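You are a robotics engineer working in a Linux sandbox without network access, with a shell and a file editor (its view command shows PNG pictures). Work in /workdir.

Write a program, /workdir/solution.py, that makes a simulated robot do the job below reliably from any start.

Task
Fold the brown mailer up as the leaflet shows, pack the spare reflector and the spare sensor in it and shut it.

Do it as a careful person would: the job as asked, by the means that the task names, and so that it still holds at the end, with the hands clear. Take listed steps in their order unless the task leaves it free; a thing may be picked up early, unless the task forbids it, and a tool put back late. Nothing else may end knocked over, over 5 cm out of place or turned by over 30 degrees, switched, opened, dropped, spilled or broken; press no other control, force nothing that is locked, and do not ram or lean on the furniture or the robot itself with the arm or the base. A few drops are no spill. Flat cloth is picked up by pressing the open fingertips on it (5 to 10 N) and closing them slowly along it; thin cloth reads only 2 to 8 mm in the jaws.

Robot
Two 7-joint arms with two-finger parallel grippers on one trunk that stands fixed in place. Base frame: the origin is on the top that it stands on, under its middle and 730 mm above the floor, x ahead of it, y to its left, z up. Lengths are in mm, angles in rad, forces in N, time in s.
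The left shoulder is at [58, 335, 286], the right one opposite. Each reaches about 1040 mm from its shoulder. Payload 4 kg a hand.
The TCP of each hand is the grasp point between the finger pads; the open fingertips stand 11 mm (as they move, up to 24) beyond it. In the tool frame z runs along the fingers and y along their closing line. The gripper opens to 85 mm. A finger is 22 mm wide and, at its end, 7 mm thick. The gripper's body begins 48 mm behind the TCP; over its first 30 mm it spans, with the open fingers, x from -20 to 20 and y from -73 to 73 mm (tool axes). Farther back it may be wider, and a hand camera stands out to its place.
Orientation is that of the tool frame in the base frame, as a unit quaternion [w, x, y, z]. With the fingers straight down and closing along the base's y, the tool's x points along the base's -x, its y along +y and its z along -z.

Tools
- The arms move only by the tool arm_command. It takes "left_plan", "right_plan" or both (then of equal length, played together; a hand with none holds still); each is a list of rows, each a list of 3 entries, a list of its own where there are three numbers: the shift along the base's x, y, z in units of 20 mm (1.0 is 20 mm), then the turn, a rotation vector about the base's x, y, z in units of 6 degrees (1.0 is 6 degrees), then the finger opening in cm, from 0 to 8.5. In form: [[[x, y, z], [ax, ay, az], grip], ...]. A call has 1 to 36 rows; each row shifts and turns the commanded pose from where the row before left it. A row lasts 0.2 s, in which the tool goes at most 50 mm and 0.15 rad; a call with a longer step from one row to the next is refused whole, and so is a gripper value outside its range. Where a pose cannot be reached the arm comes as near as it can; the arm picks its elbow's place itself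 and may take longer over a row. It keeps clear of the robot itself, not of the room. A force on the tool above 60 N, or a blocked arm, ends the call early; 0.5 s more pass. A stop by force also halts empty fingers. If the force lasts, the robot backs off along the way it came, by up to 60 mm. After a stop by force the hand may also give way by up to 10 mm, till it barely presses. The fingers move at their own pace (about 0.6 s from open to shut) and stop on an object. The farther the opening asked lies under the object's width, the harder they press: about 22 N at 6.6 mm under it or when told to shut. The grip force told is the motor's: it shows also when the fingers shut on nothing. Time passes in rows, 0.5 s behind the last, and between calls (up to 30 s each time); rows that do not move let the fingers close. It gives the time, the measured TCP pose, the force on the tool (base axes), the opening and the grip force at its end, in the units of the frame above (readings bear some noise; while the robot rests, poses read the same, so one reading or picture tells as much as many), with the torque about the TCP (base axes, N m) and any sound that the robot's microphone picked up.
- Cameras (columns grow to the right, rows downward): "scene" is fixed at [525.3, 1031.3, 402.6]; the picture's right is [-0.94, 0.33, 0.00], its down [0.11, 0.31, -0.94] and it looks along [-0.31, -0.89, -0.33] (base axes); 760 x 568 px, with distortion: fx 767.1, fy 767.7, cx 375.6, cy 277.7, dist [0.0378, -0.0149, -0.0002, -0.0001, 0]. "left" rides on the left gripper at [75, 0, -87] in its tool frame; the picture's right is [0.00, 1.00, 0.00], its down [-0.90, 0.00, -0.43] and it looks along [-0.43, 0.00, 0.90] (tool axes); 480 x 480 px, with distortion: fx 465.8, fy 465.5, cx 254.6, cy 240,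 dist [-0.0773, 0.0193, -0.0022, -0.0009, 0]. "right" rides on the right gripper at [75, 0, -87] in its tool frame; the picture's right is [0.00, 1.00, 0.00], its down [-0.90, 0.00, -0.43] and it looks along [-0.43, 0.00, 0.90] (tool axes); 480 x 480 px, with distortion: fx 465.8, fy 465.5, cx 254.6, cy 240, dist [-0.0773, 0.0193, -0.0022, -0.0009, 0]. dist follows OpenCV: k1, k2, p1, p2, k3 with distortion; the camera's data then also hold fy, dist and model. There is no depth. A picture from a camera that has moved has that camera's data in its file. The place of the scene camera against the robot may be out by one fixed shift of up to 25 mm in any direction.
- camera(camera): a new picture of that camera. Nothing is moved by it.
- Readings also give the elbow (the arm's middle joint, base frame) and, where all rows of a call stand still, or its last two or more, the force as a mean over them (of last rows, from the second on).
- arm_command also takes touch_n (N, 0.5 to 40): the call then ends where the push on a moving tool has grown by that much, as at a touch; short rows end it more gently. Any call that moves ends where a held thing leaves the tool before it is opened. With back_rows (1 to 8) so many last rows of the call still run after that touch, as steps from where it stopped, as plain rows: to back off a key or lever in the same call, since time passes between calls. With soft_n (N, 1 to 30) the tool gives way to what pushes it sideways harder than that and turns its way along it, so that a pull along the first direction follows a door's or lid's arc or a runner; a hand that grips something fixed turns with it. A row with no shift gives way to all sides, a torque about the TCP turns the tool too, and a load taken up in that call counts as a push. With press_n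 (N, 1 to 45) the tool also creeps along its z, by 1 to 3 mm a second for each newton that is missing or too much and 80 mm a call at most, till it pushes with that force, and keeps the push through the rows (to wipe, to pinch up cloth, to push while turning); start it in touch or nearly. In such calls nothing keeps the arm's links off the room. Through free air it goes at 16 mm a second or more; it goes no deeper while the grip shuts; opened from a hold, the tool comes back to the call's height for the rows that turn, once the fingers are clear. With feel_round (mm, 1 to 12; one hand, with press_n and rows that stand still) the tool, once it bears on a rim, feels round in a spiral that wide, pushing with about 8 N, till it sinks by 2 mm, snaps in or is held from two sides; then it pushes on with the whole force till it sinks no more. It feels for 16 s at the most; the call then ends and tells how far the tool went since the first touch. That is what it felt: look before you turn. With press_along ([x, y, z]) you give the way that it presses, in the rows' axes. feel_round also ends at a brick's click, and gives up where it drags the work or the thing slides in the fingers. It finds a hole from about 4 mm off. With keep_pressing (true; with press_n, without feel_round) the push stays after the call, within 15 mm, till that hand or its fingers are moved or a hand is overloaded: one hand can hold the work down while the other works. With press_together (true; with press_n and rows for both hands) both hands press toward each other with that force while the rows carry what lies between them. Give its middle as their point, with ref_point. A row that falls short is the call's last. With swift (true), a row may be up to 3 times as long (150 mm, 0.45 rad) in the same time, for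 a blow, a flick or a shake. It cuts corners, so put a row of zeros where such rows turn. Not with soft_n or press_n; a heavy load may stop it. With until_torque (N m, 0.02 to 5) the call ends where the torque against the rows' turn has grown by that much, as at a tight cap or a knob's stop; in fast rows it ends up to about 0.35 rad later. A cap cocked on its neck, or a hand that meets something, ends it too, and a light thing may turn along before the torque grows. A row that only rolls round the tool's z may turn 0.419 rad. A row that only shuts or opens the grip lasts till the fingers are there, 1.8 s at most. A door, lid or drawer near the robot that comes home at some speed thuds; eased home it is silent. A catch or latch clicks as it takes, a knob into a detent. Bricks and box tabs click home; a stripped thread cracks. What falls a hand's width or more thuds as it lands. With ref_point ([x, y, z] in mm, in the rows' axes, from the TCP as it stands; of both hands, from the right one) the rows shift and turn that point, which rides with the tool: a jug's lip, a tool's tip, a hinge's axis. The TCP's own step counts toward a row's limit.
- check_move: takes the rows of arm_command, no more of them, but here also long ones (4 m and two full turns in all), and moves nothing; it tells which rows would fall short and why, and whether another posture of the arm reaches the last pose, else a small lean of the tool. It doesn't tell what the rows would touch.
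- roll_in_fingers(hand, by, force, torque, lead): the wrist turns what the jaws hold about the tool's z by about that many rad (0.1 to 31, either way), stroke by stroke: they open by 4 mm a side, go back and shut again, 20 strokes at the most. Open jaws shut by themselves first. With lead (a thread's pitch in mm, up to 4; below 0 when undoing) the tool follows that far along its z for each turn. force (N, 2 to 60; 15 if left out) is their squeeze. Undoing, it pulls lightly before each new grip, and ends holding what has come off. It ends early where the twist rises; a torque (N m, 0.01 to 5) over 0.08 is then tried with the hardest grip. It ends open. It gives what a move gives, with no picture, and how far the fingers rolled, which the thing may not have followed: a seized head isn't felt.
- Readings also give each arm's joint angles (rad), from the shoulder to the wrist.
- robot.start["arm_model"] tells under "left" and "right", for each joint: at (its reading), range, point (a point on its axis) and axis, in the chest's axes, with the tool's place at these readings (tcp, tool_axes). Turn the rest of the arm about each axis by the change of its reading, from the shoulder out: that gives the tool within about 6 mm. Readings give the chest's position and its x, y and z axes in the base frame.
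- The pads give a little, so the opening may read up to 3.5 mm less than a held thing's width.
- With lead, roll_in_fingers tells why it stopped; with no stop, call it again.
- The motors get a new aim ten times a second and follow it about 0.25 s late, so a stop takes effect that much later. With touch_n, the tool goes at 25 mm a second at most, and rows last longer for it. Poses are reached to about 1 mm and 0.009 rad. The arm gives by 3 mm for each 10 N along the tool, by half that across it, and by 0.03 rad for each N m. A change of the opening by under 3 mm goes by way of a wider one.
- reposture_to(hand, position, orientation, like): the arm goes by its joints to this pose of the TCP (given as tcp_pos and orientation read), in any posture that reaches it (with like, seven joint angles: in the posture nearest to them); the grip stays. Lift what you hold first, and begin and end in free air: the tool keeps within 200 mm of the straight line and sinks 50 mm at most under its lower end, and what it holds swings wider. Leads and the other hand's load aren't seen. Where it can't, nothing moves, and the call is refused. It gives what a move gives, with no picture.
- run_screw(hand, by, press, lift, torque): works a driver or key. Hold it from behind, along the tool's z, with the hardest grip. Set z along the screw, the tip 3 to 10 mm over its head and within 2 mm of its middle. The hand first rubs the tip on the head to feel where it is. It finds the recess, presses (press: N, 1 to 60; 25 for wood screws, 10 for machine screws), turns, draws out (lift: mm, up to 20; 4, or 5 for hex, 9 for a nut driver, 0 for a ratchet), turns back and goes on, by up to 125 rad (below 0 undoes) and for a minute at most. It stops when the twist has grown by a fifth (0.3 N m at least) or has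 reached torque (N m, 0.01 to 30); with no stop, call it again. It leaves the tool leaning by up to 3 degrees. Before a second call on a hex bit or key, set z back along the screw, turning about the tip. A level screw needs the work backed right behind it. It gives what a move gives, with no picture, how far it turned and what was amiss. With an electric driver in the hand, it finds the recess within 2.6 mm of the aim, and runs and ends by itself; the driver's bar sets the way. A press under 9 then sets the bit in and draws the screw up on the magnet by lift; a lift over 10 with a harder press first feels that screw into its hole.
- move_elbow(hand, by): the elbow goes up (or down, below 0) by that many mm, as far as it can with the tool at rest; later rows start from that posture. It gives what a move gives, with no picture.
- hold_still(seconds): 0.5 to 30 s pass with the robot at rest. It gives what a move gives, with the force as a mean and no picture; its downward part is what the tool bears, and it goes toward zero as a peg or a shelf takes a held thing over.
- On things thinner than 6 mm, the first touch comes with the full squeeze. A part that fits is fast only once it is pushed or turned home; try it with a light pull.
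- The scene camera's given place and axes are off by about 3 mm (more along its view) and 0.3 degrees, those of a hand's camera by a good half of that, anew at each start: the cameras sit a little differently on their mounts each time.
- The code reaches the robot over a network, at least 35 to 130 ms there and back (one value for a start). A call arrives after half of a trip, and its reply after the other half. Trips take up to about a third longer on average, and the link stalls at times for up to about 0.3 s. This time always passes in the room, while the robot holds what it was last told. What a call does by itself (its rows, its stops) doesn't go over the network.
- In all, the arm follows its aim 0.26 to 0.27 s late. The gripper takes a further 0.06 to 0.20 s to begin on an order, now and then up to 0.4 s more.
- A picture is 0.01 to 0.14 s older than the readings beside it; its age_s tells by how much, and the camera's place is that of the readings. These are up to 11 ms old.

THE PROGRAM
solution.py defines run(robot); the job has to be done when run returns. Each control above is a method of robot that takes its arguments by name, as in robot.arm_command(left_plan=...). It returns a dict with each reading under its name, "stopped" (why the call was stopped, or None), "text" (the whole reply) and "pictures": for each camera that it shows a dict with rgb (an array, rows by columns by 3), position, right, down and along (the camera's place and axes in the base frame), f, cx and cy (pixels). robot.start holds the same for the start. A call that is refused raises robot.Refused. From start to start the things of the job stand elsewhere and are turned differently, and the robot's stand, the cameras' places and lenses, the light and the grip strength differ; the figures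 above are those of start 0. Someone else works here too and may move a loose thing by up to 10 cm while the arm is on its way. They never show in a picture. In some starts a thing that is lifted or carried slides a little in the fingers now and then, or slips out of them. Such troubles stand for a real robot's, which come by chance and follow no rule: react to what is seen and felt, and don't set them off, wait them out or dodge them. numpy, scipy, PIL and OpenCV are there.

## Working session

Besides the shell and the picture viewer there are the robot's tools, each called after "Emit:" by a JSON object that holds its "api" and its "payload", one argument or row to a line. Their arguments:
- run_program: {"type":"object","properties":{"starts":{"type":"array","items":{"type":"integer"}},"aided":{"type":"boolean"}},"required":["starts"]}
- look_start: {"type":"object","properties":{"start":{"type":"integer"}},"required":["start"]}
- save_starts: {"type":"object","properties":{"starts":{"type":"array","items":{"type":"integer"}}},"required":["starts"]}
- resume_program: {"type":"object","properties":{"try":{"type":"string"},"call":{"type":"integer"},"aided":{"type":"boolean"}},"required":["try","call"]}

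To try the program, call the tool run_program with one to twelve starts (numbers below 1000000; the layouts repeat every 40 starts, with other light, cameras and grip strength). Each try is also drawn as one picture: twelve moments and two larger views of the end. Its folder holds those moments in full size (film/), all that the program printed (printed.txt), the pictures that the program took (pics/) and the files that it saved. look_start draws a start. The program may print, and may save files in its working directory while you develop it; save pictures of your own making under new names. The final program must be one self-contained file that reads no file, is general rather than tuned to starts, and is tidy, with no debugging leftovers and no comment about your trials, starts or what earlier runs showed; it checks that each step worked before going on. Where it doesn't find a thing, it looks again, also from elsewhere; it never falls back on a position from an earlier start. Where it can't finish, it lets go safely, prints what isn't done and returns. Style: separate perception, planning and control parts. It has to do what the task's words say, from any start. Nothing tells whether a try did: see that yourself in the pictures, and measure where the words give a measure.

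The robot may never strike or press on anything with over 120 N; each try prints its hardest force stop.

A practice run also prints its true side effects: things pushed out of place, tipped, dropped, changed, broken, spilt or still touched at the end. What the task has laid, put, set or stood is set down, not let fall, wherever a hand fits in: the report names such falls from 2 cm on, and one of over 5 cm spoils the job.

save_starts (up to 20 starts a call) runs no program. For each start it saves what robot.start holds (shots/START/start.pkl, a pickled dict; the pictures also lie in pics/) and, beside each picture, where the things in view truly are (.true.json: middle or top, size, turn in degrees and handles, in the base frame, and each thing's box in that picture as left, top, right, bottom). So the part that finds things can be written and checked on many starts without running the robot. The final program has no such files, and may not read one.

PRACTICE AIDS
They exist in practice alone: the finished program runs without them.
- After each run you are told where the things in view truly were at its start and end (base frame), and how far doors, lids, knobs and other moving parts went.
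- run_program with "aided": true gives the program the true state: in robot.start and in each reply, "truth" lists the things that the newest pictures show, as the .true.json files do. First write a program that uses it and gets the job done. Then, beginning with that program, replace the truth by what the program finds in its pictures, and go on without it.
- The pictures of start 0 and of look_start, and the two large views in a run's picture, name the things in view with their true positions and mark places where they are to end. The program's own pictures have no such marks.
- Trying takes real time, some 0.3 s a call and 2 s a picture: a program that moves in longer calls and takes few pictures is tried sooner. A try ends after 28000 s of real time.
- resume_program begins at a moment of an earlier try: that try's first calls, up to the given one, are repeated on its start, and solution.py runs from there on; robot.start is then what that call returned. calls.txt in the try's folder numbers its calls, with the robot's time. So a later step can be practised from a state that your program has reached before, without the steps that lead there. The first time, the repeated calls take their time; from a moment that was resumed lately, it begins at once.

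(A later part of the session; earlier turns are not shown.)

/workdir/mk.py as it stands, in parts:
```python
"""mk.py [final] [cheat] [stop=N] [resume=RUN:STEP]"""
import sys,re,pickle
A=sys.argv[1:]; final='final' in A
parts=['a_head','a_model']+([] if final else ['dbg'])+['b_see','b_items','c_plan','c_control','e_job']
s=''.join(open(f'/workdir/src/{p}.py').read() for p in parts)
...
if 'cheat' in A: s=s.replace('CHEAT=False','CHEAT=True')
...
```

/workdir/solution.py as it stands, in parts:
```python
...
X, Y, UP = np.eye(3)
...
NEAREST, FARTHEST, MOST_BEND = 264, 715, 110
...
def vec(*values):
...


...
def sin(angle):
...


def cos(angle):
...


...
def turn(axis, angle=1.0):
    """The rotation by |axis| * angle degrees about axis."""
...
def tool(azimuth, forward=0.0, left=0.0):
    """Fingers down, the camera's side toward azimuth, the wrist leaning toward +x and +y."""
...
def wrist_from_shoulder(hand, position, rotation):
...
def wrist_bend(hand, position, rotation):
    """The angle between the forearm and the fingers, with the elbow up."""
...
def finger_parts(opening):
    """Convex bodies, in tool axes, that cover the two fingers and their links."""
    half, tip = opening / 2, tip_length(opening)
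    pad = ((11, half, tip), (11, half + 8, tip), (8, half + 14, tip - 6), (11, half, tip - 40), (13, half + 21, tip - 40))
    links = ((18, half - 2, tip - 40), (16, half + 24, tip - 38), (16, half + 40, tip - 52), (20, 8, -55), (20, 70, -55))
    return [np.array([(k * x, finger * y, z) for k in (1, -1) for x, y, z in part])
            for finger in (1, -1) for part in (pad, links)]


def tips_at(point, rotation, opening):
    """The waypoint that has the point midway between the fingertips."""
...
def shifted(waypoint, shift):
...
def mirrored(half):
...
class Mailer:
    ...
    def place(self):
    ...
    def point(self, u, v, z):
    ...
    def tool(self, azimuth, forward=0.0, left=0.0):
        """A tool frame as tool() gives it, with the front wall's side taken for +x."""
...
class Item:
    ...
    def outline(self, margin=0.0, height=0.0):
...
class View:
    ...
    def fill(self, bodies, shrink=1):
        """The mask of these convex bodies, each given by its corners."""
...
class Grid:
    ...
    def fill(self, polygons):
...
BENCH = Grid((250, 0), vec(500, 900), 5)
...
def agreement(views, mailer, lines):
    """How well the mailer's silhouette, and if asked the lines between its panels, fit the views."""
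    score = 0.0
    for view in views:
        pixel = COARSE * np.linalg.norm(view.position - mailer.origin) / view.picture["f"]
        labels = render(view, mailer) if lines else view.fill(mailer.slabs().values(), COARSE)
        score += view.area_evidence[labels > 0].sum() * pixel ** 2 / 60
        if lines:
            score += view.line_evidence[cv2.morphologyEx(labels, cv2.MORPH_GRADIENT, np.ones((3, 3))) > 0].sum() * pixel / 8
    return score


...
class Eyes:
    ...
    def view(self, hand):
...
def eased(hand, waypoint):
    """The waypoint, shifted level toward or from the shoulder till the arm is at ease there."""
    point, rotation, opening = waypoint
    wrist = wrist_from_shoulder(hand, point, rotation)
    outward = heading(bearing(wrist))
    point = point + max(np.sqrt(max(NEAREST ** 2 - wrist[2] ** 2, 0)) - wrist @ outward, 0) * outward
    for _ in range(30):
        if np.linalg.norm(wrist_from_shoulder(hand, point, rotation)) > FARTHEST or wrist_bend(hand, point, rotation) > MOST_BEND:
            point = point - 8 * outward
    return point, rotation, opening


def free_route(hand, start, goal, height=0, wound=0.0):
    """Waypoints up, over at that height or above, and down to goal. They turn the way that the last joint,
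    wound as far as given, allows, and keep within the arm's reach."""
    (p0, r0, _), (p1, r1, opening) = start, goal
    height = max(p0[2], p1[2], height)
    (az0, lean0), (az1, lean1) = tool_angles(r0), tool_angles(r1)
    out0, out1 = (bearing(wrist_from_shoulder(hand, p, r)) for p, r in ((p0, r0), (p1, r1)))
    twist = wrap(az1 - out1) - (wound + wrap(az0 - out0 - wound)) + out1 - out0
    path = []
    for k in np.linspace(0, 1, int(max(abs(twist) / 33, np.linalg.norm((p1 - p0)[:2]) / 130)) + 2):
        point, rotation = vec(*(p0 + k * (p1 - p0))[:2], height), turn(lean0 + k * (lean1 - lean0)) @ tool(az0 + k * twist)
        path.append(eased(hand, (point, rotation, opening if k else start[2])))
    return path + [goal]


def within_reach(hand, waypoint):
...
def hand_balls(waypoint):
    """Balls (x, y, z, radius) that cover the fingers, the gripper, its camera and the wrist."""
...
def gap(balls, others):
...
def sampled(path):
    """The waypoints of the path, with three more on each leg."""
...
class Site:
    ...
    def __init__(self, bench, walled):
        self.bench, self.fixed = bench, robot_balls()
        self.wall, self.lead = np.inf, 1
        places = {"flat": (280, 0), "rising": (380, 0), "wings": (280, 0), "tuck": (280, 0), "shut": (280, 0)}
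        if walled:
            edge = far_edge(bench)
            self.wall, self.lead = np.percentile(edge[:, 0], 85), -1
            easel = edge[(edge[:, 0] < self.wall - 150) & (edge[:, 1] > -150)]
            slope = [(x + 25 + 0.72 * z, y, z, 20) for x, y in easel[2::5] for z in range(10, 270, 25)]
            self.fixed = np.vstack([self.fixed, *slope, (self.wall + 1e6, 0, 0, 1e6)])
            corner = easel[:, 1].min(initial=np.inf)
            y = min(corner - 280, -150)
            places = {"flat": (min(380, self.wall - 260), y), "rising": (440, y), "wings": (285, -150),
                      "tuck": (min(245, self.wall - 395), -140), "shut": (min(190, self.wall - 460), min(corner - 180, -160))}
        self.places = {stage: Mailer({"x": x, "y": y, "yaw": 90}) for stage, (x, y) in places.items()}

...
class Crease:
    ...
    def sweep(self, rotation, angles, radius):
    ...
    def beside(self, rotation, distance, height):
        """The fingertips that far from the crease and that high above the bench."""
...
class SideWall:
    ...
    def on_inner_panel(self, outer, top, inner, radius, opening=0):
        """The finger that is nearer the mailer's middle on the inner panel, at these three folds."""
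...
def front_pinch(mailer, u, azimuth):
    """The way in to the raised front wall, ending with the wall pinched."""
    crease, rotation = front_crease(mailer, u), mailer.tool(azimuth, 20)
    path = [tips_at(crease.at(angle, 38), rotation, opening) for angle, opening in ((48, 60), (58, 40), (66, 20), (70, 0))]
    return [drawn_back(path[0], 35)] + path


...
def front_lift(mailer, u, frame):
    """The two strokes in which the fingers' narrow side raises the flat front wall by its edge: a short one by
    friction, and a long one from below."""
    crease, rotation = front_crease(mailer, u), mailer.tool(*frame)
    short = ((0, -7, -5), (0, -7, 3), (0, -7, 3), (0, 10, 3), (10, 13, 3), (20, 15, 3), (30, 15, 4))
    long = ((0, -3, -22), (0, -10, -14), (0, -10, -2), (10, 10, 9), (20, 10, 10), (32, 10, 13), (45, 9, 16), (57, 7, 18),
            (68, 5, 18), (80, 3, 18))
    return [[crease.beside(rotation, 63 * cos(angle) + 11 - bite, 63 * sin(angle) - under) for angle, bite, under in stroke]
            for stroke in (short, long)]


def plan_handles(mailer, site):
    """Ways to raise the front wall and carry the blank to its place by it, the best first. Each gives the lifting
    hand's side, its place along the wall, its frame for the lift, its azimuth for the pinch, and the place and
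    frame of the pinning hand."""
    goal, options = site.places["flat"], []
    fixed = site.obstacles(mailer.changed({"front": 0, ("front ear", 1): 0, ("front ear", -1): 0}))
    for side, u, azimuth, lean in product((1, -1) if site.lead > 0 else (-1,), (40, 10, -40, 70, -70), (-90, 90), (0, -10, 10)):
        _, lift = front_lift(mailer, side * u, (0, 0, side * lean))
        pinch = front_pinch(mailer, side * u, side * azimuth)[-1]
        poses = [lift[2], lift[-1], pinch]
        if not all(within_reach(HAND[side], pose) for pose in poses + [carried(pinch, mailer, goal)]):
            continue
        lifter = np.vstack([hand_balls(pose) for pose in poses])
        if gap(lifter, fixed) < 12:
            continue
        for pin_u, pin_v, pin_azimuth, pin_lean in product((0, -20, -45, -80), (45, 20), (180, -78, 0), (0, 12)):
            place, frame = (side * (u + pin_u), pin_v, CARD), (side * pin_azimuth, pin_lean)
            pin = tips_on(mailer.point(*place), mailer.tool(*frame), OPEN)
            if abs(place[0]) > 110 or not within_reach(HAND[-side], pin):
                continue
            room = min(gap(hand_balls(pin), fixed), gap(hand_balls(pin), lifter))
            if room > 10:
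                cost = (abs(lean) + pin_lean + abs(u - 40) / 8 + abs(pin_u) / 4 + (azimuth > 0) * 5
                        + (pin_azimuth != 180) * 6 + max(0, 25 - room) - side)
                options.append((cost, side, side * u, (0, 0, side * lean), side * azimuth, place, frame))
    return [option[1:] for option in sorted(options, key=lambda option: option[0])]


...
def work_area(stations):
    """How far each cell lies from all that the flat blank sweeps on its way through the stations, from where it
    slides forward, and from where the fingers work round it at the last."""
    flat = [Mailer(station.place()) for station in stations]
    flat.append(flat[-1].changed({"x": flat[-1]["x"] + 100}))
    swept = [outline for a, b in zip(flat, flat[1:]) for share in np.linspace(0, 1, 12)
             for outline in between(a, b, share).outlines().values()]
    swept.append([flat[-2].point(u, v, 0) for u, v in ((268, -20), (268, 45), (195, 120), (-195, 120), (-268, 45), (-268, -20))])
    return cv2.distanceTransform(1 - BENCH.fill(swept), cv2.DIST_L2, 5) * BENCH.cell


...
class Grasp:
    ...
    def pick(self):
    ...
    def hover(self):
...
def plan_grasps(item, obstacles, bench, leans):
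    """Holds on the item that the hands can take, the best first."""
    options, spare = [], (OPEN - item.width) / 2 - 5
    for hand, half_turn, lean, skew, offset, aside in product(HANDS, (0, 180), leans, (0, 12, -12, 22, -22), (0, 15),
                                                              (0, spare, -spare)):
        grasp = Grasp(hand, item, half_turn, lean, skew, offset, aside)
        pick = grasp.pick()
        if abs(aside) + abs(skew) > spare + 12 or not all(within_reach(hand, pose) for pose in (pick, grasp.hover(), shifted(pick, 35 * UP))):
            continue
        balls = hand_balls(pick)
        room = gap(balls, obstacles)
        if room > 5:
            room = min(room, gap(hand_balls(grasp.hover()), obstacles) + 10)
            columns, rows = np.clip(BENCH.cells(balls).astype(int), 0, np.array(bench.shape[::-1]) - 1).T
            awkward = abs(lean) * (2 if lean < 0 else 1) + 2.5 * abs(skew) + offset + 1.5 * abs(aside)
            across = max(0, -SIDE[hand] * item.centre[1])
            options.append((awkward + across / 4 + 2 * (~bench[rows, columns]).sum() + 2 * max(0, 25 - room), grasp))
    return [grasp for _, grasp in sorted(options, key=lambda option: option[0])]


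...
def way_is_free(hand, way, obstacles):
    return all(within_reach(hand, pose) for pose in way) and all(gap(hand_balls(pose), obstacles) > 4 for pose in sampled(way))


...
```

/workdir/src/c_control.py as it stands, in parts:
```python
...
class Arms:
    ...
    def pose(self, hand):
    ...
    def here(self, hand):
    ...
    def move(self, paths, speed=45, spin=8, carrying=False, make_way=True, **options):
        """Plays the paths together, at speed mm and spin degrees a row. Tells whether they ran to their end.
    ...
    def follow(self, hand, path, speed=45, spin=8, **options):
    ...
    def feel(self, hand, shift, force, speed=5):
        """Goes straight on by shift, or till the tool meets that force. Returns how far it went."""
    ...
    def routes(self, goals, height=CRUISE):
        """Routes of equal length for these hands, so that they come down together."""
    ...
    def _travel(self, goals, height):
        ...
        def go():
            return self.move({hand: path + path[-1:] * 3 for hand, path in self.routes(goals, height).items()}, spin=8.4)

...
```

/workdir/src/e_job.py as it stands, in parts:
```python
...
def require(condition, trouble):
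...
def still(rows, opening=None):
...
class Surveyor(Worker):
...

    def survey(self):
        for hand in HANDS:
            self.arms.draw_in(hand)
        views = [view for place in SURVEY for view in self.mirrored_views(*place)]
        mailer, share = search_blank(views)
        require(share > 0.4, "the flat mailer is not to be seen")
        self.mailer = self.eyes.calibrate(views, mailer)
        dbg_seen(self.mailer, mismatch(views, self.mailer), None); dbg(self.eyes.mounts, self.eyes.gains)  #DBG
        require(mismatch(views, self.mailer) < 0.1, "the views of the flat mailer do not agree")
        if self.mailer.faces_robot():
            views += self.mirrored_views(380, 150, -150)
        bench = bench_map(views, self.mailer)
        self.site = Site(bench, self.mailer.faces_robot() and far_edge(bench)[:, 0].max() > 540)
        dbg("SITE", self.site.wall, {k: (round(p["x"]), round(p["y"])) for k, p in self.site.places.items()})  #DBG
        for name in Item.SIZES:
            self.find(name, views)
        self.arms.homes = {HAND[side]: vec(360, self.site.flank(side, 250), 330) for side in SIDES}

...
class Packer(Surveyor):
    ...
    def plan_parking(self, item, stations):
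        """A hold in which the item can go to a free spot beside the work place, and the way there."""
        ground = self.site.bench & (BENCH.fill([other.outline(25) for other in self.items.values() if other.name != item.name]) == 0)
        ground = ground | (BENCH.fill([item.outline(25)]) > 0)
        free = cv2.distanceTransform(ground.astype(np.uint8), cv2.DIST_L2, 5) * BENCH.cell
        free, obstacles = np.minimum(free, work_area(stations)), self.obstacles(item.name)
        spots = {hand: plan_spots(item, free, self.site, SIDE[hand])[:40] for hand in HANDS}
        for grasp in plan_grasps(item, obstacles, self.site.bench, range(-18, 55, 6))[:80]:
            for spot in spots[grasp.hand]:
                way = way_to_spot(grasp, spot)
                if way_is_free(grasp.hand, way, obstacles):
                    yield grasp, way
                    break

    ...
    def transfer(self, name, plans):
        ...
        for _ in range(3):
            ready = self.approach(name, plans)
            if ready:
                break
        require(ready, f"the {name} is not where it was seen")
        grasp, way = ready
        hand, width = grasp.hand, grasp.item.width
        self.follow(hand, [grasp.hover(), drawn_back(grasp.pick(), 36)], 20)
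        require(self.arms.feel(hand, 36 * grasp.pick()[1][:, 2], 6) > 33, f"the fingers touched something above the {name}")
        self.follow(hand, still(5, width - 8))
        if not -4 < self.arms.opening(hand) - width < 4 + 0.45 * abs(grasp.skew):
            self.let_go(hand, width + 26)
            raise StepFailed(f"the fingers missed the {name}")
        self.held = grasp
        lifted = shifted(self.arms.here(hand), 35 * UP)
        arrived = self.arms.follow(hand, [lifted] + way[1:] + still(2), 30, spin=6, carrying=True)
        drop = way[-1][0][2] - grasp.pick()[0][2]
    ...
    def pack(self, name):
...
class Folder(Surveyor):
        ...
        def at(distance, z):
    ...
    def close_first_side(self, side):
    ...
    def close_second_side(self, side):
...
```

```bash
cd /workdir && sed -n 1440,1868p solution.py
```

```text
            self.find(name)
            raise

    def clear_away(self, name):
        """Moves the item aside if it lies where the mailer is to be folded."""
        item, site = self.items[name], self.site
        stations = [self.mailer, *turning_stations(self.mailer, site)]
        stations += site.slide(stations[-1], site.places["flat"])
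        if room_for(item, work_area(stations)) < 10 or site.flank(-1, 255) < item.centre[1] < site.flank(1, 255):
            self.with_search(name, lambda: self.transfer(name, lambda item: self.plan_parking(item, stations)))

    def is_packed(self, name):
        corners = (self.items[name].outline() - self.mailer.origin) @ self.mailer.frame
        return abs(corners[:, 0]).max() < 92 and abs(corners[:, 1] - 6).max() < 61

    def pack(self, name):
        others = [self.items[other] for other in self.items if other != name and self.is_packed(other)]
        offset = (others[0] if others else self.items[name]).centre - self.mailer.origin
        side = np.sign(offset @ self.mailer.u) * (-1 if others else 1)

        def step():
            if not any(self.plan_packing(self.items[name], self.mailer, side)):
                self.transfer(name, lambda item: self.plan_parking(item, [self.mailer]))
            self.transfer(name, lambda item: self.plan_packing(item, self.mailer, side))
            require(self.is_packed(name), f"the {name} does not lie well inside")

        if not self.is_packed(name):
            self.with_search(name, step)


class Folder(Surveyor):
    """Folds the blank up into an open box."""

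    def raise_edge(self, hand, rotation, crease, length, bite=13):
        """Lifts a flat panel by its edge: first a little by friction, then from below to nearly upright."""
        def at(distance, z):
            return crease.beside(rotation, distance + 7, z)

        self.arms.travel({hand: at(length + 7, 5)}, 130)
        self.follow(hand, [at(length + beyond, -3) for beyond in (7, 7, 3 - bite)], 4)
        self.follow(hand, [at(length * cos(angle) - depth, length * sin(angle) - 3)
                           for angle, depth in ((7, bite), (15, bite), (30, min(bite, 11)), (42, min(bite, 11)))], 4)
        self.follow(hand, [at(length + 3, 22), at(length + 16, 14), at(length + 16, 2)], 12)
        stations = ((10, 8, 12), (20, 8, 12), (32, 8, 14), (45, 6, 17), (57, 3, 20), (68, 0, 20), (80, 0, 20))
        self.follow(hand, [crease.prop(rotation, angle, length, *rest) for angle, *rest in stations], 12)

    def ease_back(self, hand, rotation, crease, length):
        self.follow(hand, [crease.prop(rotation, angle, length + 3) for angle in (68, 55, 40, 20)], 12)

    def lies_at(self, stage):
        place = self.site.places[stage]
        return np.linalg.norm(self.mailer.origin - place.origin) < 15 and abs(wrap(self.mailer["yaw"] - 90)) < 5

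    def pin_and_check(self, side, place, frame):
        """Pins the blank hard with one hand, while the hand of this side looks whether it still lies as it did."""
        self.pin(HAND[-side], place, frame, 37)
        expected = self.mailer
        self.glance([side])
        require(np.linalg.norm(self.mailer.point(*place) - expected.point(*place)) < 20, "the blank has been moved")

    def carry(self, hands, stations):
        """Slides the mailer through the stations by what the first of the hands holds. A second one goes along."""
        paths = {hand: [carried(self.arms.here(hand), self.mailer, station) for station in stations] for hand in hands}
        for hand in hands[1:]:
            paths[hand] = [eased(hand, waypoint) for waypoint in paths[hand]]
        self.arms.move({hand: path + still(2) for hand, path in paths.items()}, 9, spin=1.8)
        self.mailer = self.mailer.changed(stations[-1].place())

    def turn_blank(self):
        """Raises a back ear of a blank that faces the robot, and turns the blank round by it."""
        if not self.mailer.faces_robot():
            return
        ear, place = ("back ear", -1), (70, 98, CARD)
        self.arms.travel({"left": self.look_pose(1)})
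        self.pin_and_check(1, place, frame_in_reach("right", self.mailer, place, [(180, 0), (180, -12), (180, -20)]))
        crease, rotation = back_ear_crease(self.mailer, -1), self.mailer.tool(180)
        if self.mailer[ear] < 31:
            self.raise_edge("left", rotation, crease, 62.5, bite=10)
            self.ease_back("left", rotation, crease, 62.5)
        path = [tips_at(crease.at(angle, 32), rotation, opening) for angle, opening in ((42, 76), (62, 44), (78, 20), (90, 0))]
        self.arms.travel({"left": drawn_back(path[0], 55)}, 110)
        self.follow("left", path + still(3), 8)
        self.require_pinch("left", "back ear")
        self.stand_by("right")
        self.carry(["left"], turning_stations(self.mailer, self.site))
        self.let_go("left", 70)
        self.look(SIDES, {ear: 43}, 15)
        require(not self.mailer.faces_robot(), "the blank has not turned round")

    def fetch_blank(self):
        """Raises the front wall and carries the blank by it to the work place. Returns the side of the hand."""
        for hand in HANDS:
            self.arms.go_home(hand)
        self.both(lambda side: [shifted(self.arms.here(HAND[side]), -150 * UP)])
        for side, u, lifting, azimuth, place, frame in plan_handles(self.mailer, self.site)[:25]:
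            hand, pin = HAND[side], tips_on(self.mailer.point(*place), self.mailer.tool(*frame), OPEN)
            goals = {hand: self.look_pose(side), HAND[-side]: shifted(pin, 150 * UP)}
            paths = self.arms.routes(goals)
            paths[HAND[-side]] += [pin]
            paths[hand] += still(1) + front_lift(self.mailer, u, lifting)[1][2::7]
            if self.arms.reaches(paths):
                break
        else:
            raise StepFailed("the hands cannot get at the front wall")
        self.arms.travel(goals)
        self.pin_and_check(side, place, frame)
        if self.mailer["front"] < 31:
            short, long = front_lift(self.mailer, u, lifting)
            self.arms.travel({hand: short[0]}, 130)
            self.follow(hand, short[1:], 4)
            self.follow(hand, long, 8)
            self.ease_back(hand, long[0][1], front_crease(self.mailer, u), 63)
            self.look([side], {"front": 36}, 8)
            require(self.mailer["front"] > 30, "the front wall did not rise")
        path = front_pinch(self.mailer, u, azimuth)
        self.arms.travel({hand: path[0]})
        self.follow(hand, path[1:] + still(3), 8)
        self.require_pinch(hand, "front wall")
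        self.follow(HAND[-side], [tips_on(self.mailer.point(*place) + 20 * UP, pin[1], OPEN)], 10)
        self.carry([hand, HAND[-side]], self.site.slide(self.mailer, self.site.places["flat"]))
        self.require_pinch(hand, "front wall")
        return side

    def fold_front_wall(self):
        """Brings the blank to the work place and creases the front wall so far that it stays upright."""
        side = self.site.lead if self.lies_at("flat") and self.mailer["front"] > 28 else self.fetch_blank()
        hand = HAND[side]
        self.pin(HAND[-side], (-side * 15, 50, CARD), (side * 180, -10))
        pose = with_grip(self.arms.here(hand), 60)
        upright, leaning = self.mailer.tool(-side * 90), self.mailer.tool(-side * 90, 20, side * 5)
        self.follow(hand, [pose] * 3 + [(pose[0] + 35 * UP - 22 * self.mailer.v, turn(self.mailer.u, -8) @ pose[1], None)])
        self.look([side], {"front": 36}, 15)
        require(self.lies_at("flat") and self.mailer["front"] > 25, "the blank has not come to the work place")
        crease = front_crease(self.mailer, side * 35)
        self.arms.travel({hand: crease.prop(upright, 25, 72)})
        self.follow(hand, [crease.prop(upright, angle, 63) for angle in (40, 55, 68, 80)]
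                    + crease.sweep(upright, (95, 110), 48) + crease.sweep(leaning, (125, 140), 52), 8)
        flat = crease.push(leaning, 175, 52)
        self.arms.follow(hand, [crease.push(leaning, 160, 52), flat, shifted(flat, -5.4 * UP)] + still(1), 3)
        sliding_off = ((165, 52), (150, 52), (135, 54), (120, 57), (100, 59), (85, 62), (70, 80))
        self.follow(hand, [crease.push(leaning, *state) for state in sliding_off], 8)
        self.look(SIDES, {"front": 86, **{("front ear", side): -39 for side in SIDES}})
        require(self.mailer["front"] > 72, "the front wall does not stay up")

    def crease_side(self, side):
        """Turns both ears of a side in, and starts the crease of its inner wall."""
        hand, outward = HAND[side], side * self.mailer.u
        front_ear, back_ear, inner = ("front ear", side), ("back ear", side), ("inner", side)
        self.pin(HAND[-side], (-side * 68, 56, CARD), (-side * 80,))
        self.look([side])
        mailer = self.mailer
        if mailer[front_ear] < 70:
            crease, rotation = Crease(mailer.point(side * 104.5, -66.5, 32), outward, mailer.v), mailer.tool(0, 10)
            self.arms.travel({hand: crease.push(rotation, -65, 45)})
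            self.follow(hand, crease.sweep(rotation, [*range(-40, 161, 20), 175], 45), 10)
            self.follow(hand, crease.sweep(rotation, (160, 140, 120, 100, 80, 65), 45), 10)
        if mailer[back_ear] < 70:
            crease, rotation = back_ear_crease(mailer, side), mailer.tool(0, 25)
            self.raise_edge(hand, rotation, crease, 62.5, bite=10)
            self.follow(hand, crease.sweep(rotation, (95, 110, 125, 140, 155, 166, 175), 46), 8)
            self.follow(hand, crease.sweep(rotation, (160, 140, 120, 100, 85), 46) + [crease.beside(rotation, 36, 46)], 10)
        if mailer[inner] < 22:
            crease = Crease(mailer.point(side * 176, 15, CARD / 2), outward)
            rotation = mailer.tool(*frame_in_reach(hand, mailer, (side * 240, 15, 0), [(0, 0), (0, 12)]))
            self.raise_edge(hand, rotation, crease, 63)
            self.ease_back(hand, rotation, crease, 63)
        self.look(SIDES, {"front": 80, front_ear: 87, back_ear: 89, inner: 31})
        require(min(self.mailer[front_ear], self.mailer[back_ear]) > 70, "an ear does not stay turned in")
        require(self.mailer[inner] > 22, "the inner wall did not rise")

    @staticmethod
    def ear_pose(mailer, side, angle, hold, lean, sink=0.0, opening=0):
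        """The fingers on a back ear, hold = (along the back wall, along the ear), with the wall at angle."""
        crease = Crease(mailer.point(side * 104.5, 66.5, CARD / 2), mailer.v)
        point = crease.at(angle, hold[0]) + hold[1] * crease.along(angle + 90) - sink * UP
        return point, mailer.tool(0, lean), opening

    def pinch_ears(self, sides, angle, hold, lean):
        poses = {HAND[side]: self.ear_pose(self.mailer, side, angle, hold, lean, opening=45) for side in sides}
        self.arms.travel({hand: drawn_back(pose, 45) for hand, pose in poses.items()}, 120)
        require(self.arms.move({hand: [pose] + still(4, 0) for hand, pose in poses.items()}, 15), "an ear is in the way")
        for hand in poses:
            self.require_pinch(hand, "back ear")

    def raise_back_wall(self, side):
        """Raises the back wall by its ears, in strokes between which the hands take a new grip in turn. The blank
        slides forward meanwhile so that the lid clears the mast. The hand of the other side goes on holding the
        wall, just short of upright, so that the side wall's top passes in front of it."""
        def slid(angle):
            share = np.interp(angle, (16, 24, 32, 40, 48), (1, 0.95, 0.65, 0.3, 0))
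            place = between(self.site.places["flat"], self.site.places["rising"], share).place()
            return self.mailer.changed({**place, "back": angle})

        def on_ear(k, angle):
            return self.ear_pose(slid(angle), k, angle, hold, lean + angle - start, (angle - start) / 15)

        for hand in HANDS:
            self.arms.go_home(hand)
        for stroke in range(7):
            start = self.mailer["back"]
            end = 88 if start > 48 else start + 31
            hold, lean = (14 + 0.45 * start, 50 - start / 12), start if start < 20 else -3
            self.pinch_ears([side] if stroke else SIDES, start, hold, lean)
            if stroke:
                self.let_go(HAND[-side])
                self.pinch_ears([-side], start, hold, lean)
            self.both(lambda k: [on_ear(k, angle) for angle in np.linspace(start, end, 7)], 10)
            self.let_go(HAND[side])
            self.mailer = slid(end)
            self.look([side], {"back": end - 2}, 12)
            if self.mailer["back"] > 88.5:
                self.follow(HAND[-side], [on_ear(-side, end + 87 - self.mailer["back"])] * 3, 4)
                self.glance([side], {"back": 87})
            if self.mailer["back"] > 83:
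                return
        raise StepFailed("the back wall is not upright")

    def right_front_wall(self, side):
        """Pushes the front wall just past upright, so that its ears lie below the wall tops."""
        crease, rotation = front_crease(self.mailer, side * 55), self.mailer.tool(0, 17)
        self.arms.travel({HAND[side]: crease.push(rotation, 62, 50)})
        self.follow(HAND[side], crease.sweep(rotation, (80, 90, 95, 95, 95, 85, 70, 60), 50), 6)

    def bend_wall_over(self, hand, wall):
        """Raises the outer panel, creases the strip on its top and leads the inner panel over the ears."""
        self.arms.travel({hand: wall.under_edge(0, 25, 8)})
        self.follow(hand, [wall.under_edge(*folds) for folds in ((0, 35), (2, 50), (10, 60), (18, 68))]
                    + [wall.on_inner_panel(outer, 10, 62, 36) for outer in (30, 45, 60, 75, 90)], 8)
        self.follow(hand, [wall.on_inner_panel(*state) for state in ((75, 7, 52, 36), (60, 4, 40, 36), (52, 2, 36, 34))], 8)
        self.follow(hand, [wall.on_inner_panel(*state) for state in ((58, 3, 40, 20), (66, 4, 44, 8), (80, 4, 44, 7))], 6)
        over_strip = ((109, 79), (106, 76), (103, 72), (101, 68), (99, 64), (98, 61), (100, 58), (103, 57))
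        self.follow(hand, [wall.at(*place) for place in over_strip] + still(2), 2)
        self.follow(hand, [wall.at(103, 70), wall.at(125, 80), wall.at(160, 80)] + still(2, 50), 8)
        over_ears = ((42, 42, 30), (60, 50, 40), (75, 58, 46), (90, 66, 52))
        self.follow(hand, [wall.on_inner_panel(*folds, 35, 50) for folds in over_ears], 8)

    def seat_wall(self, hand, wall):
        """Closes the fingers low on the rolled wall so that its tabs find their slots, and presses them home.
        Tells whether they clicked."""
        clicks = self.arms.clicks
        for width, z in ((44, 28), (40, 16), (40, 6), (30, 6), (22, 7), (15, 8)):
            self.follow(hand, [wall.astride(z, width)], 4)
        self.follow(hand, [wall.at(104.5, 8, width=9)] * 3, 3)
        self.follow(hand, [wall.at(105, 7, tilt=3, width=9), wall.at(105.5, 7, tilt=6, width=9)] + still(2), 3)
        self.follow(hand, [wall.at(104.5, 7, width=9)] + still(3, 24), 3)
        self.follow(hand, [wall.on_top(10, 78, 24)] + still(3, 0), 20)
        for v in (10, -30, 35):
            self.follow(hand, [wall.on_top(v, 78), wall.on_top(v, 68)], 20)
            self.follow(hand, [wall.on_top(v, 58)] * 3, 2)
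            if self.arms.clicks > clicks:
                self.follow(hand, [wall.on_top(v, 51)] * 2, 2)
            self.follow(hand, [wall.on_top(v, 78)])
            if self.arms.clicks >= clicks + 2:
                break
        return self.arms.clicks > clicks

    def roll_wall(self, side):
        wall = SideWall(self.mailer, side)
        self.bend_wall_over(HAND[side], wall)
        if not self.seat_wall(HAND[side], wall):
            raise DeadEnd("the side wall did not click home")
        self.mailer = self.mailer.changed({(panel, side): 90 for panel in ("outer", "top", "inner")})

    def hold_wall(self, side, v):
        """Holds the box by a finished side wall."""
        pose = with_grip(tips_on(self.mailer.point(side * 104.5, v, 20), self.mailer.tool(0, 15), 9), 40)
        self.arms.travel({HAND[side]: shifted(pose, 60 * UP)})
        self.follow(HAND[side], [pose] + still(4, 0) + [with_grip(shifted(pose, -2.5 * UP), 0)], 20)
        self.require_pinch(HAND[side], "side wall", 9.5)

    def slide_box(self, side, stage):
        """Slides the box by its held side wall to the place for that stage, unless it lies near there."""
        goal = self.site.places[stage]
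        if np.linalg.norm(goal.origin - self.mailer.origin) > 25:
            self.stand_by(HAND[-side])
            self.carry([HAND[side]], [goal])

    def release_wall(self, side):
        pose = with_grip(self.arms.here(HAND[side]), 35)
        self.follow(HAND[side], [pose] * 3 + [shifted(pose, 100 * UP)])

    def close_first_side(self, side):
        self.raise_back_wall(side)
        self.right_front_wall(side)
        self.roll_wall(side)

    def close_second_side(self, side):
        self.hold_wall(-side, 25)
        if self.arms.opening(HAND[side]) < 14:
            self.let_go(HAND[side])
        self.mailer = self.mailer.changed({"back": 85, "front": 87})
        self.look([side], shift=10)
        self.roll_wall(side)
        self.slide_box(-side, "wings")
        self.release_wall(-side)
        upright = {("outer", k): 90 for k in SIDES}
        self.look(SIDES, upright)
        require(min(self.mailer[wall] for wall in upright) > 72, "a side wall has sprung open")
        self.mailer = self.mailer.changed(upright)


class Closer(Folder):
    """Shuts the lid. Its angles count from upright toward the front."""

    def lid_crease(self, u=0.0, v=66.5):
        return Crease(self.mailer.point(u, v, 64.5), UP, -self.mailer.v)

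    def crease_tuck(self, side):
        """Bends the tuck flap over while the other hand holds the box."""
        self.look(SIDES, {"lid": 0}, where="above")
        self.hold_wall(-side, -20)
        self.slide_box(-side, "tuck")
        hand, lid = HAND[side], self.lid_crease(side * 55)
        root = self.mailer.outlines()["lid"][1:3].mean(0) - lid.point
        rest = np.degrees(np.arctan2(-root @ self.mailer.v, root[2]))

        def on_flap(angle, flap, radius, opening=0):
            return tips_at(lid.at(angle, 130) + radius * lid.along(flap), self.mailer.tool(side * 90, flap), opening)

        flap = rest + max(self.mailer["tuck"], 4)
        grip = on_flap(rest, flap, 28, 60)
        self.arms.travel({hand: drawn_back(grip, 55)}, 330)
        self.follow(hand, [grip] + [on_flap(rest, flap, 28)] * 4, 20)
        self.require_pinch(hand, "tuck flap")
        bend = ((-8, 15), (-14, 35), (-22, 55), (-28, 70), (-32, 80), (-32, 80))
        self.follow(hand, [on_flap(*angles, 28) for angles in bend if angles[1] > flap], 10, spin=5.7)
        self.require_pinch(hand, "tuck flap")
        self.follow(hand, [on_flap(*angles, 28) for angles in ((-10, 68), (14, 68), (6, 60))]
                    + [on_flap(6, 60, 28, 40)] * 3 + [on_flap(6, 60, 85, 40)], 15, spin=5.7)
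        self.arms.travel({hand: (self.mailer.point(side * 230, -80, 300), self.mailer.tool(side * 60), None)})
        self.slide_box(-side, "wings")
        self.release_wall(-side)
        self.look(SIDES, {"lid": 2, "tuck": 53}, where="above")
        require(self.mailer["tuck"] > 28, "the tuck flap does not stay bent")

    def wing_pose(self, side, angle, fold, opening=0):
        """The fingers on a wing that is folded in by fold, with the lid at angle."""
        lid = self.lid_crease(side * 96.5)
        wing = side * self.mailer.u * cos(fold) + lid.along(angle + 90) * sin(fold)
        rotation = tool_frame(-lid.along(angle) * cos(20) - wing * sin(20), wing)
        return tips_at(lid.at(angle, 80) + 42 * wing, rotation, opening)

    def enter_wings(self):
        """Turns both wings in and lowers the lid till they stand between the side walls."""
        self.arms.travel({HAND[side]: drawn_back(self.wing_pose(side, 5, 0, 70), 45) for side in SIDES})
        self.both(lambda side: [self.wing_pose(side, 5, 0, 70)] + [self.wing_pose(side, 5, 0)] * 4, 20)
        for hand in HANDS:
            self.require_pinch(hand, "wing")
        self.both(lambda side: [self.wing_pose(side, 4, fold) for fold in (20, 40, 60, 80, 95, 95)], 12, spin=6.9)
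        slide = self.site.places["shut"].origin - self.site.places["wings"].origin
        if slide.any():
            self.mailer = self.mailer.changed({"x": self.mailer["x"] + slide[0], "y": self.mailer["y"] + slide[1]})
            self.both(lambda side: [self.wing_pose(side, 4, 95)] * 2, 7)
        self.both(lambda side: [self.wing_pose(side, *angles) for angles in ((12, 95), (22, 95), (32, 95))], 8)
        self.both(lambda side: [self.wing_pose(side, angle, 93) for angle in (42, 50, 50)], 8)

    def leave_wing(self, side):
        pose = self.wing_pose(side, 50, 90, 22)
        self.follow(HAND[side], [pose] * 4 + [drawn_back(pose, 42)], 25)
        self.follow(HAND[side], [(self.mailer.point(side * 130, -120, 135), self.mailer.tool(0, 55), 22),
                                 (self.mailer.point(side * 190, -125, 165), self.mailer.tool(0, 45), 0)])

    def shut_lid(self, side):
        """One finger takes the lid over and brings it down while the other steers the tuck flap in."""
        self.enter_wings()
        mailer, steering, pressing = self.mailer, HAND[side], HAND[-side]
        lid, behind, ahead = self.lid_crease(v=69), mailer.tool(180, -10), mailer.tool(0, 22)

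        def on_lid(angle, depth=1.5):
            return shifted(lid.push(behind, angle, 24), depth * lid.along(angle + 90))

        def on_flap(angle, fold, radius):
            return Crease(lid.at(angle, 130), UP, -mailer.v).push(ahead, angle + fold, radius)

        self.leave_wing(-side)
        self.follow(pressing, [(mailer.point(-side * 190, -60, 230), mailer.tool(0), 0)])
        self.arms.travel({pressing: on_lid(50, -12)}, 230)
        self.follow(pressing, [on_lid(50, -3), on_lid(52), on_lid(52)], 5)
        self.leave_wing(side)
        self.follow(steering, [(mailer.point(side * 120, -110, 220), ahead, 0), on_flap(52, 30, 45)])
        for state in ((53, 60, 44), (53, 80, 40), (53, 100, 36), (54, 112, 34)):
            self.follow(steering, [on_flap(*state)] * 2, 6)
        for angle, fold, radius in ((60, 111, 32), (65, 109, 32), (70, 107, 30), (75, 105, 24), (79, 102, 17)):
            self.both(lambda k: [on_flap(angle, fold, radius) if k == side else on_lid(angle + 1)] * 2, 5)
        self.follow(steering, [shifted(self.arms.here(steering), 10 * UP - 25 * mailer.v), (mailer.point(0, -90, 150), ahead, 0)])
        self.follow(pressing, [on_lid(angle) for angle in (84, 88, 92, 92)], 3)
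        self.follow(steering, [tips_on(mailer.point(0, -45, z), mailer.tool(0, 10)) for z in (100, 75)])
        self.follow(steering, [tips_on(mailer.point(0, -45, 58), mailer.tool(0, 10))] * 3, 3)
        self.both(lambda k: [shifted(self.arms.here(HAND[k]), 100 * UP + k * aside * mailer.u) for aside in (0, 130)])
        self.mailer = mailer.changed({"back": 87, "tuck": 85, **{("wing", k): 89 for k in SIDES}})
        self.look(SIDES, {"lid": 95}, 10, "side")
        require(self.mailer["back"] + self.mailer["lid"] > 173, "the lid does not stay shut")


class Job(Packer, Closer):
    """All the steps in their order."""

    def steps(self):
        """What each step is called, the step, its arguments, and the folds that a failed attempt leaves in doubt."""
        def sided(side, *panels):
            return [(panel, side) for panel in panels]

        yield "finding the mailer and the spare parts", self.survey, (), []
        for name in self.items:
            yield "making room", self.clear_away, (name,), ["front"]
        lead = self.site.lead
        yield "turning the blank round", self.turn_blank, (), sided(-1, "back ear")
        yield "the front wall", self.fold_front_wall, (), ["front", *sided(1, "front ear"), *sided(-1, "front ear")]
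        for side in SIDES:
            yield "the ears", self.crease_side, (side,), sided(side, "front ear", "back ear", "inner")
        yield "the first side wall", self.close_first_side, (lead,), ["back", *sided(lead, "outer", "top", "inner")]
        yield "the second side wall", self.close_second_side, (-lead,), sided(-lead, "outer", "top", "inner")
        for name in self.items:
            yield f"packing the {name}", self.pack, (name,), ["lid"]
        yield "the tuck flap", self.crease_tuck, (lead,), ["lid", "tuck"]
        yield "shutting the lid", self.shut_lid, (lead,), ["lid", "tuck", *sided(1, "wing"), *sided(-1, "wing")]


def run(robot):
    job = Job(robot)
    for what, *step in job.steps():
        try:
            job.attempt(*step)
        except DeadEnd as trouble:
            print(f"Not done: {what} ({trouble}), and all that comes after it.")
            break
    else:
        print("Done: the mailer is folded, packed and shut.")
    job.hands_off()
```

```bash
cd /workdir && cp solution.py /tmp/before.py && cp -r src keep/src_089 && cat > /tmp/tidy.py <<'EOF'
import sys,glob
R=[
("    pad = ((11, half, tip), (11, half + 8, tip), (8, half + 14, tip - 6), (11, half, tip - 40), (13, half + 21, tip - 40))",
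 "    pad = ((11, half, tip), (11, half + 8, tip), (8, half + 14, tip - 6),\n           (11, half, tip - 40), (13, half + 21, tip - 40))"),
("    links = ((18, half - 2, tip - 40), (16, half + 24, tip - 38), (16, half + 40, tip - 52), (20, 8, -55), (20, 70, -55))",
 "    links = ((18, half - 2, tip - 40), (16, half + 24, tip - 38), (16, half + 40, tip - 52),\n             (20, 8, -55), (20, 70, -55))"),
("            score += view.line_evidence[cv2.morphologyEx(labels, cv2.MORPH_GRADIENT, np.ones((3, 3))) > 0].sum() * pixel / 8",
 "            borders = cv2.morphologyEx(labels, cv2.MORPH_GRADIENT, np.ones((3, 3))) > 0\n            score += view.line_evidence[borders].sum() * pixel / 8"),
("        if np.linalg.norm(wrist_from_shoulder(hand, point, rotation)) > FARTHEST or wrist_bend(hand, point, rotation) > MOST_BEND:",
 "        if (np.linalg.norm(wrist_from_shoulder(hand, point, rotation)) > FARTHEST\n                or wrist_bend(hand, point, rotation) > MOST_BEND):"),
("        point, rotation = vec(*(p0 + k * (p1 - p0))[:2], height), turn(lean0 + k * (lean1 - lean0)) @ tool(az0 + k * twist)",
 "        point = vec(*(p0 + k * (p1 - p0))[:2], height)\n        rotation = turn(lean0 + k * (lean1 - lean0)) @ tool(az0 + k * twist)"),
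('''                      "tuck": (min(245, self.wall - 395), -140), "shut": (min(190, self.wall - 460), min(corner - 180, -160))}''',
 '''                      "tuck": (min(245, self.wall - 395), -140),\n                      "shut": (min(190, self.wall - 460), min(corner - 180, -160))}'''),
("    path = [tips_at(crease.at(angle, 38), rotation, opening) for angle, opening in ((48, 60), (58, 40), (66, 20), (70, 0))]",
 "    path = [tips_at(crease.at(angle, 38), rotation, opening)\n            for angle, opening in ((48, 60), (58, 40), (66, 20), (70, 0))]"),
("    long = ((0, -3, -22), (0, -10, -14), (0, -10, -2), (10, 10, 9), (20, 10, 10), (32, 10, 13), (45, 9, 16), (57, 7, 18),\n            (68, 5, 18), (80, 3, 18))",
 "    long = ((0, -3, -22), (0, -10, -14), (0, -10, -2), (10, 10, 9), (20, 10, 10),\n            (32, 10, 13), (45, 9, 16), (57, 7, 18), (68, 5, 18), (80, 3, 18))"),
("    return [[crease.beside(rotation, 63 * cos(angle) + 11 - bite, 63 * sin(angle) - under) for angle, bite, under in stroke]\n            for stroke in (short, long)]",
 "    return [[crease.beside(rotation, 63 * cos(angle) + 11 - bite, 63 * sin(angle) - under)\n             for angle, bite, under in stroke] for stroke in (short, long)]"),
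("    for side, u, azimuth, lean in product((1, -1) if site.lead > 0 else (-1,), (40, 10, -40, 70, -70), (-90, 90), (0, -10, 10)):",
 "    sides = (1, -1) if site.lead > 0 else (-1,)\n    for side, u, azimuth, lean in product(sides, (40, 10, -40, 70, -70), (-90, 90), (0, -10, 10)):"),
("    swept.append([flat[-2].point(u, v, 0) for u, v in ((268, -20), (268, 45), (195, 120), (-195, 120), (-268, 45), (-268, -20))])",
 "    swept.append([flat[-2].point(u, v, 0) for u, v in mirrored([(268, -20), (268, 45), (195, 120)])])"),
("        if abs(aside) + abs(skew) > spare + 12 or not all(within_reach(hand, pose) for pose in (pick, grasp.hover(), shifted(pick, 35 * UP))):",
 "        if (abs(aside) + abs(skew) > spare + 12\n                or not all(within_reach(hand, pose) for pose in (pick, grasp.hover(), shifted(pick, 35 * UP)))):"),
("    return all(within_reach(hand, pose) for pose in way) and all(gap(hand_balls(pose), obstacles) > 4 for pose in sampled(way))",
 "    return (all(within_reach(hand, pose) for pose in way)\n            and all(gap(hand_balls(pose), obstacles) > 4 for pose in sampled(way)))"),
("            return self.move({hand: path + path[-1:] * 3 for hand, path in self.routes(goals, height).items()}, spin=8.4)",
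 "            paths = self.routes(goals, height)\n            return self.move({hand: path + path[-1:] * 3 for hand, path in paths.items()}, spin=8.4)"),
("        ground = self.site.bench & (BENCH.fill([other.outline(25) for other in self.items.values() if other.name != item.name]) == 0)",
 "        others = [other.outline(25) for other in self.items.values() if other.name != item.name]\n        ground = self.site.bench & (BENCH.fill(others) == 0)"),
('''        require(self.arms.feel(hand, 36 * grasp.pick()[1][:, 2], 6) > 33, f"the fingers touched something above the {name}")''',
 '''        gone = self.arms.feel(hand, 36 * grasp.pick()[1][:, 2], 6)\n        require(gone > 33, f"the fingers touched something above the {name}")'''),
("        path = [tips_at(crease.at(angle, 32), rotation, opening) for angle, opening in ((42, 76), (62, 44), (78, 20), (90, 0))]",
 "        path = [tips_at(crease.at(angle, 32), rotation, opening)\n                for angle, opening in ((42, 76), (62, 44), (78, 20), (90, 0))]"),
("        self.follow(hand, [pose] * 3 + [(pose[0] + 35 * UP - 22 * self.mailer.v, turn(self.mailer.u, -8) @ pose[1], None)])",
 "        off_wall = pose[0] + 35 * UP - 22 * self.mailer.v, turn(self.mailer.u, -8) @ pose[1], None\n        self.follow(hand, [pose] * 3 + [off_wall])"),
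("            self.follow(hand, crease.sweep(rotation, (160, 140, 120, 100, 85), 46) + [crease.beside(rotation, 36, 46)], 10)",
 "            way_back = crease.sweep(rotation, (160, 140, 120, 100, 85), 46) + [crease.beside(rotation, 36, 46)]\n            self.follow(hand, way_back, 10)"),
('''        require(self.arms.move({hand: [pose] + still(4, 0) for hand, pose in poses.items()}, 15), "an ear is in the way")''',
 '''        arrived = self.arms.move({hand: [pose] + still(4, 0) for hand, pose in poses.items()}, 15)\n        require(arrived, "an ear is in the way")'''),
("        self.follow(hand, [wall.on_inner_panel(*state) for state in ((75, 7, 52, 36), (60, 4, 40, 36), (52, 2, 36, 34))], 8)",
 "        back_out = ((75, 7, 52, 36), (60, 4, 40, 36), (52, 2, 36, 34))\n        self.follow(hand, [wall.on_inner_panel(*state) for state in back_out], 8)"),
("        self.follow(hand, [wall.on_inner_panel(*state) for state in ((58, 3, 40, 20), (66, 4, 44, 8), (80, 4, 44, 7))], 6)",
 "        toward_strip = ((58, 3, 40, 20), (66, 4, 44, 8), (80, 4, 44, 7))\n        self.follow(hand, [wall.on_inner_panel(*state) for state in toward_strip], 6)"),
("        self.follow(steering, [shifted(self.arms.here(steering), 10 * UP - 25 * mailer.v), (mailer.point(0, -90, 150), ahead, 0)])",
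 "        self.follow(steering, [shifted(self.arms.here(steering), 10 * UP - 25 * mailer.v),\n                               (mailer.point(0, -90, 150), ahead, 0)])"),
("    def survey(self):\n", '    def survey(self):\n        """Looks over the bench for the blank and the items, and chooses the work place."""\n'),
("    def pack(self, name):\n", '    def pack(self, name):\n        """Lays the item in a free half of the box; one that lies awkwardly is first set down beside it."""\n'),
("    def close_first_side(self, side):\n", '    def close_first_side(self, side):\n        """Rolls a side wall over the ears while the other hand holds the back wall up."""\n'),
("    def close_second_side(self, side):\n", '    def close_second_side(self, side):\n        """Rolls the other side wall while the box is held by the first."""\n'),
("def run(robot):\n", 'def run(robot):\n    """Does the steps in turn, and ends with the hands clear whether or not all of them worked."""\n'),
]
files={p:open(p).read() for p in glob.glob('/workdir/src/*.py')}
for a,b in R:
    hits=[p for p,s in files.items() if a in s]
    assert len(hits)==1 and files[hits[0]].count(a)==1,(a,hits)
    files[hits[0]]=files[hits[0]].replace(a,b)
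for p,s in files.items(): open(p,'w').write(s)
EOF
python3 /tmp/tidy.py && python3 mk.py final && awk 'length>120{print NR": "$0}' solution.py; grep -n -B3 -A6 'return self.reply\[hand + "_opening"\]' src/c_control.py; tail -5 src/c_control.py | cat -A | cut -c1-80; head -5 src/e_job.py
python3 - <<'EOF'
import ast,difflib
def norm(p):
    t=ast.parse(open(p).read())
    for n in ast.walk(t):
        if isinstance(n,(ast.FunctionDef,ast.ClassDef,ast.Module)) and ast.get_docstring(n) and len(n.body)>1: n.body=n.body[1:]
    return ast.unparse(t).splitlines()
for l in difflib.unified_diff(norm('/tmp/before.py'),norm('/workdir/solution.py'),lineterm='',n=0): print(l[:200])
EOF
```

```text
36-        return vec(*self.reply[hand + "_contact_force"])
37-
38-    def opening(self, hand):
39:        return self.reply[hand + "_opening"]
40-
41-    def swing(self, hand):  #DBG
42-        outward = heading(bearing(wrist_from_shoulder(hand, *self.pose(hand))) + SIDE[hand] * 90)  #DBG
43-        return (self.reply[hand + "_elbow"] - SHOULDER[hand]) @ outward  #DBG
44-
45-    def elbow_sticks_out(self, hand, goal):
            reply = self.robot.check_move(**{hand + "_plan": rows[hand] for hand
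        except self.robot.Refused:$
            return False$
        NCALL[0] += 1; dbg("check", *paths, reply["text"][:200])  #DBG$
        return "short" not in reply["text"]$

# ------------------------------------------------------------------------------------------
# The job
# ------------------------------------------------------------------------------------------

--- 
+++ 
@@ -362 +362,2 @@
-            score += view.line_evidence[cv2.morphologyEx(labels, cv2.MORPH_GRADIENT, np.ones((3, 3))) > 0].sum() * pixel / 8
+            borders = cv2.morphologyEx(labels, cv2.MORPH_GRADIENT, np.ones((3, 3))) > 0
+            score += view.line_evidence[borders].sum() * pixel / 8
@@ -498 +499,2 @@
-        point, rotation = (vec(*(p0 + k * (p1 - p0))[:2], height), turn(lean0 + k * (lean1 - lean0)) @ tool(az0 + k * twist))
+        point = vec(*(p0 + k * (p1 - p0))[:2], height)
+        rotation = turn(lean0 + k * (lean1 - lean0)) @ tool(az0 + k * twist)
@@ -650 +652,2 @@
-    for side, u, azimuth, lean in product((1, -1) if site.lead > 0 else (-1,), (40, 10, -40, 70, -70), (-90, 90), (0, -10, 10)):
+    sides = (1, -1) if site.lead > 0 else (-1,)
+    for side, u, azimuth, lean in product(sides, (40, 10, -40, 70, -70), (-90, 90), (0, -10, 10)):
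@@ -689 +692 @@
-    swept.append([flat[-2].point(u, v, 0) for u, v in ((268, -20), (268, 45), (195, 120), (-195, 120), (-268, 45), (-268, -20))])
+    swept.append([flat[-2].point(u, v, 0) for u, v in mirrored([(268, -20), (268, 45), (195, 120)])])
@@ -890 +893,2 @@
-            return self.move({hand: path + path[-1:] * 3 for hand, path in self.routes(goals, height).items()}, spin=8.4)
+            paths = self.routes(goals, height)
+            return self.move({hand: path + path[-1:] * 3 for hand, path in paths.items()}, spin=8.4)
@@ -1086 +1090,2 @@
-        ground = self.site.bench & (BENCH.fill([other.outline(25) for other in self.items.values() if other.name != item.name]) == 0)
+        others = [other.outline(25) for other in self.items.values() if other.name != item.name]
+        ground = self.site.bench & (BENCH.fill(others) == 0)
@@ -1130 +1135,2 @@
-        require(self.arms.feel(hand, 36 * grasp.pick()[1][:, 2], 6) > 33, f'the fingers touched something above the {name}')
+        gone = self.arms.feel(hand, 36 * grasp.pick()[1][:, 2], 6)
+        require(gone > 33, f'the fingers touched something above the {name}')
@@ -1280 +1286,2 @@
-        self.follow(hand, [pose] * 3 + [(pose[0] + 35 * UP - 22 * self.mailer.v, turn(self.mailer.u, -8) @ pose[1], None)])
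+        off_wall = (pose[0] + 35 * UP - 22 * self.mailer.v, turn(self.mailer.u, -8) @ pose[1], None)
+        self.follow(hand, [pose] * 3 + [off_wall])
@@ -1308 +1315,2 @@
-            self.follow(hand, crease.sweep(rotation, (160, 140, 120, 100, 85), 46) + [crease.beside(rotation, 36, 46)], 10)
+            way_back = crease.sweep(rotation, (160, 140, 120, 100, 85), 46) + [crease.beside(rotation, 36, 46)]
+            self.follow(hand, way_back, 10)
@@ -1327 +1335,2 @@
-        require(self.arms.move({hand: [pose] + still(4, 0) for hand, pose in poses.items()}, 15), 'an ear is in the way')
+        arrived = self.arms.move({hand: [pose] + still(4, 0) for hand, pose in poses.items()}, 15)
+        require(arrived, 'an ear is in the way')
@@ -1369,2 +1378,4 @@
-        self.follow(hand, [wall.on_inner_panel(*state) for state in ((75, 7, 52, 36), (60, 4, 40, 36), (52, 2, 36, 34))], 8)
-        self.follow(hand, [wall.on_inner_panel(*state) for state in ((58, 3, 40, 20), (66, 4, 44, 8), (80, 4, 44, 7))], 6)
+        back_out = ((75, 7, 52, 36), (60, 4, 40, 36), (52, 2, 36, 34))
+        self.follow(hand, [wall.on_inner_panel(*state) for state in back_out], 8)
+        toward_strip = ((58, 3, 40, 20), (66, 4, 44, 8), (80, 4, 44, 7))
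+        self.follow(hand, [wall.on_inner_panel(*state) for state in toward_strip], 6)
```

```bash
cd /workdir && python3 - <<'EOF'
import sys; sys.path.insert(0,'dev'); from ed import F
with F('c_control') as f:
    f.sub('''@ outward  #DBG

    def elbow''','''@ outward  #DBG
    #DBG
    def elbow''')
    f.s=f.s.rstrip('\n')+'\n\n'
EOF
python3 mk.py final && python3 -c "import ast;ast.parse(open('solution.py').read())" && python3 - <<'EOF'
import re
s=open('/workdir/solution.py').read()
print([s[:m.start()].count('\n') for m in re.finditer(r'\n\n\n[ ]',s)], [s[:m.start()].count('\n') for m in re.finditer(r'\n\n\n\n',s)], [s[:m.start()].count('\n') for m in re.finditer(r'[^\n]\n\n(def|class) ',s)])
print(re.findall(r'dbg|DBG|truth|open\(|pickle|imwrite|CHEAT|RESUME',s))
import sys; sys.path.insert(0,'/workdir'); import solution
EOF
cp solution.py keep/solution_090.py; rm -rf __pycache__; wc -l solution.py
```

```text
[] [] []
[]
1893 solution.py
```

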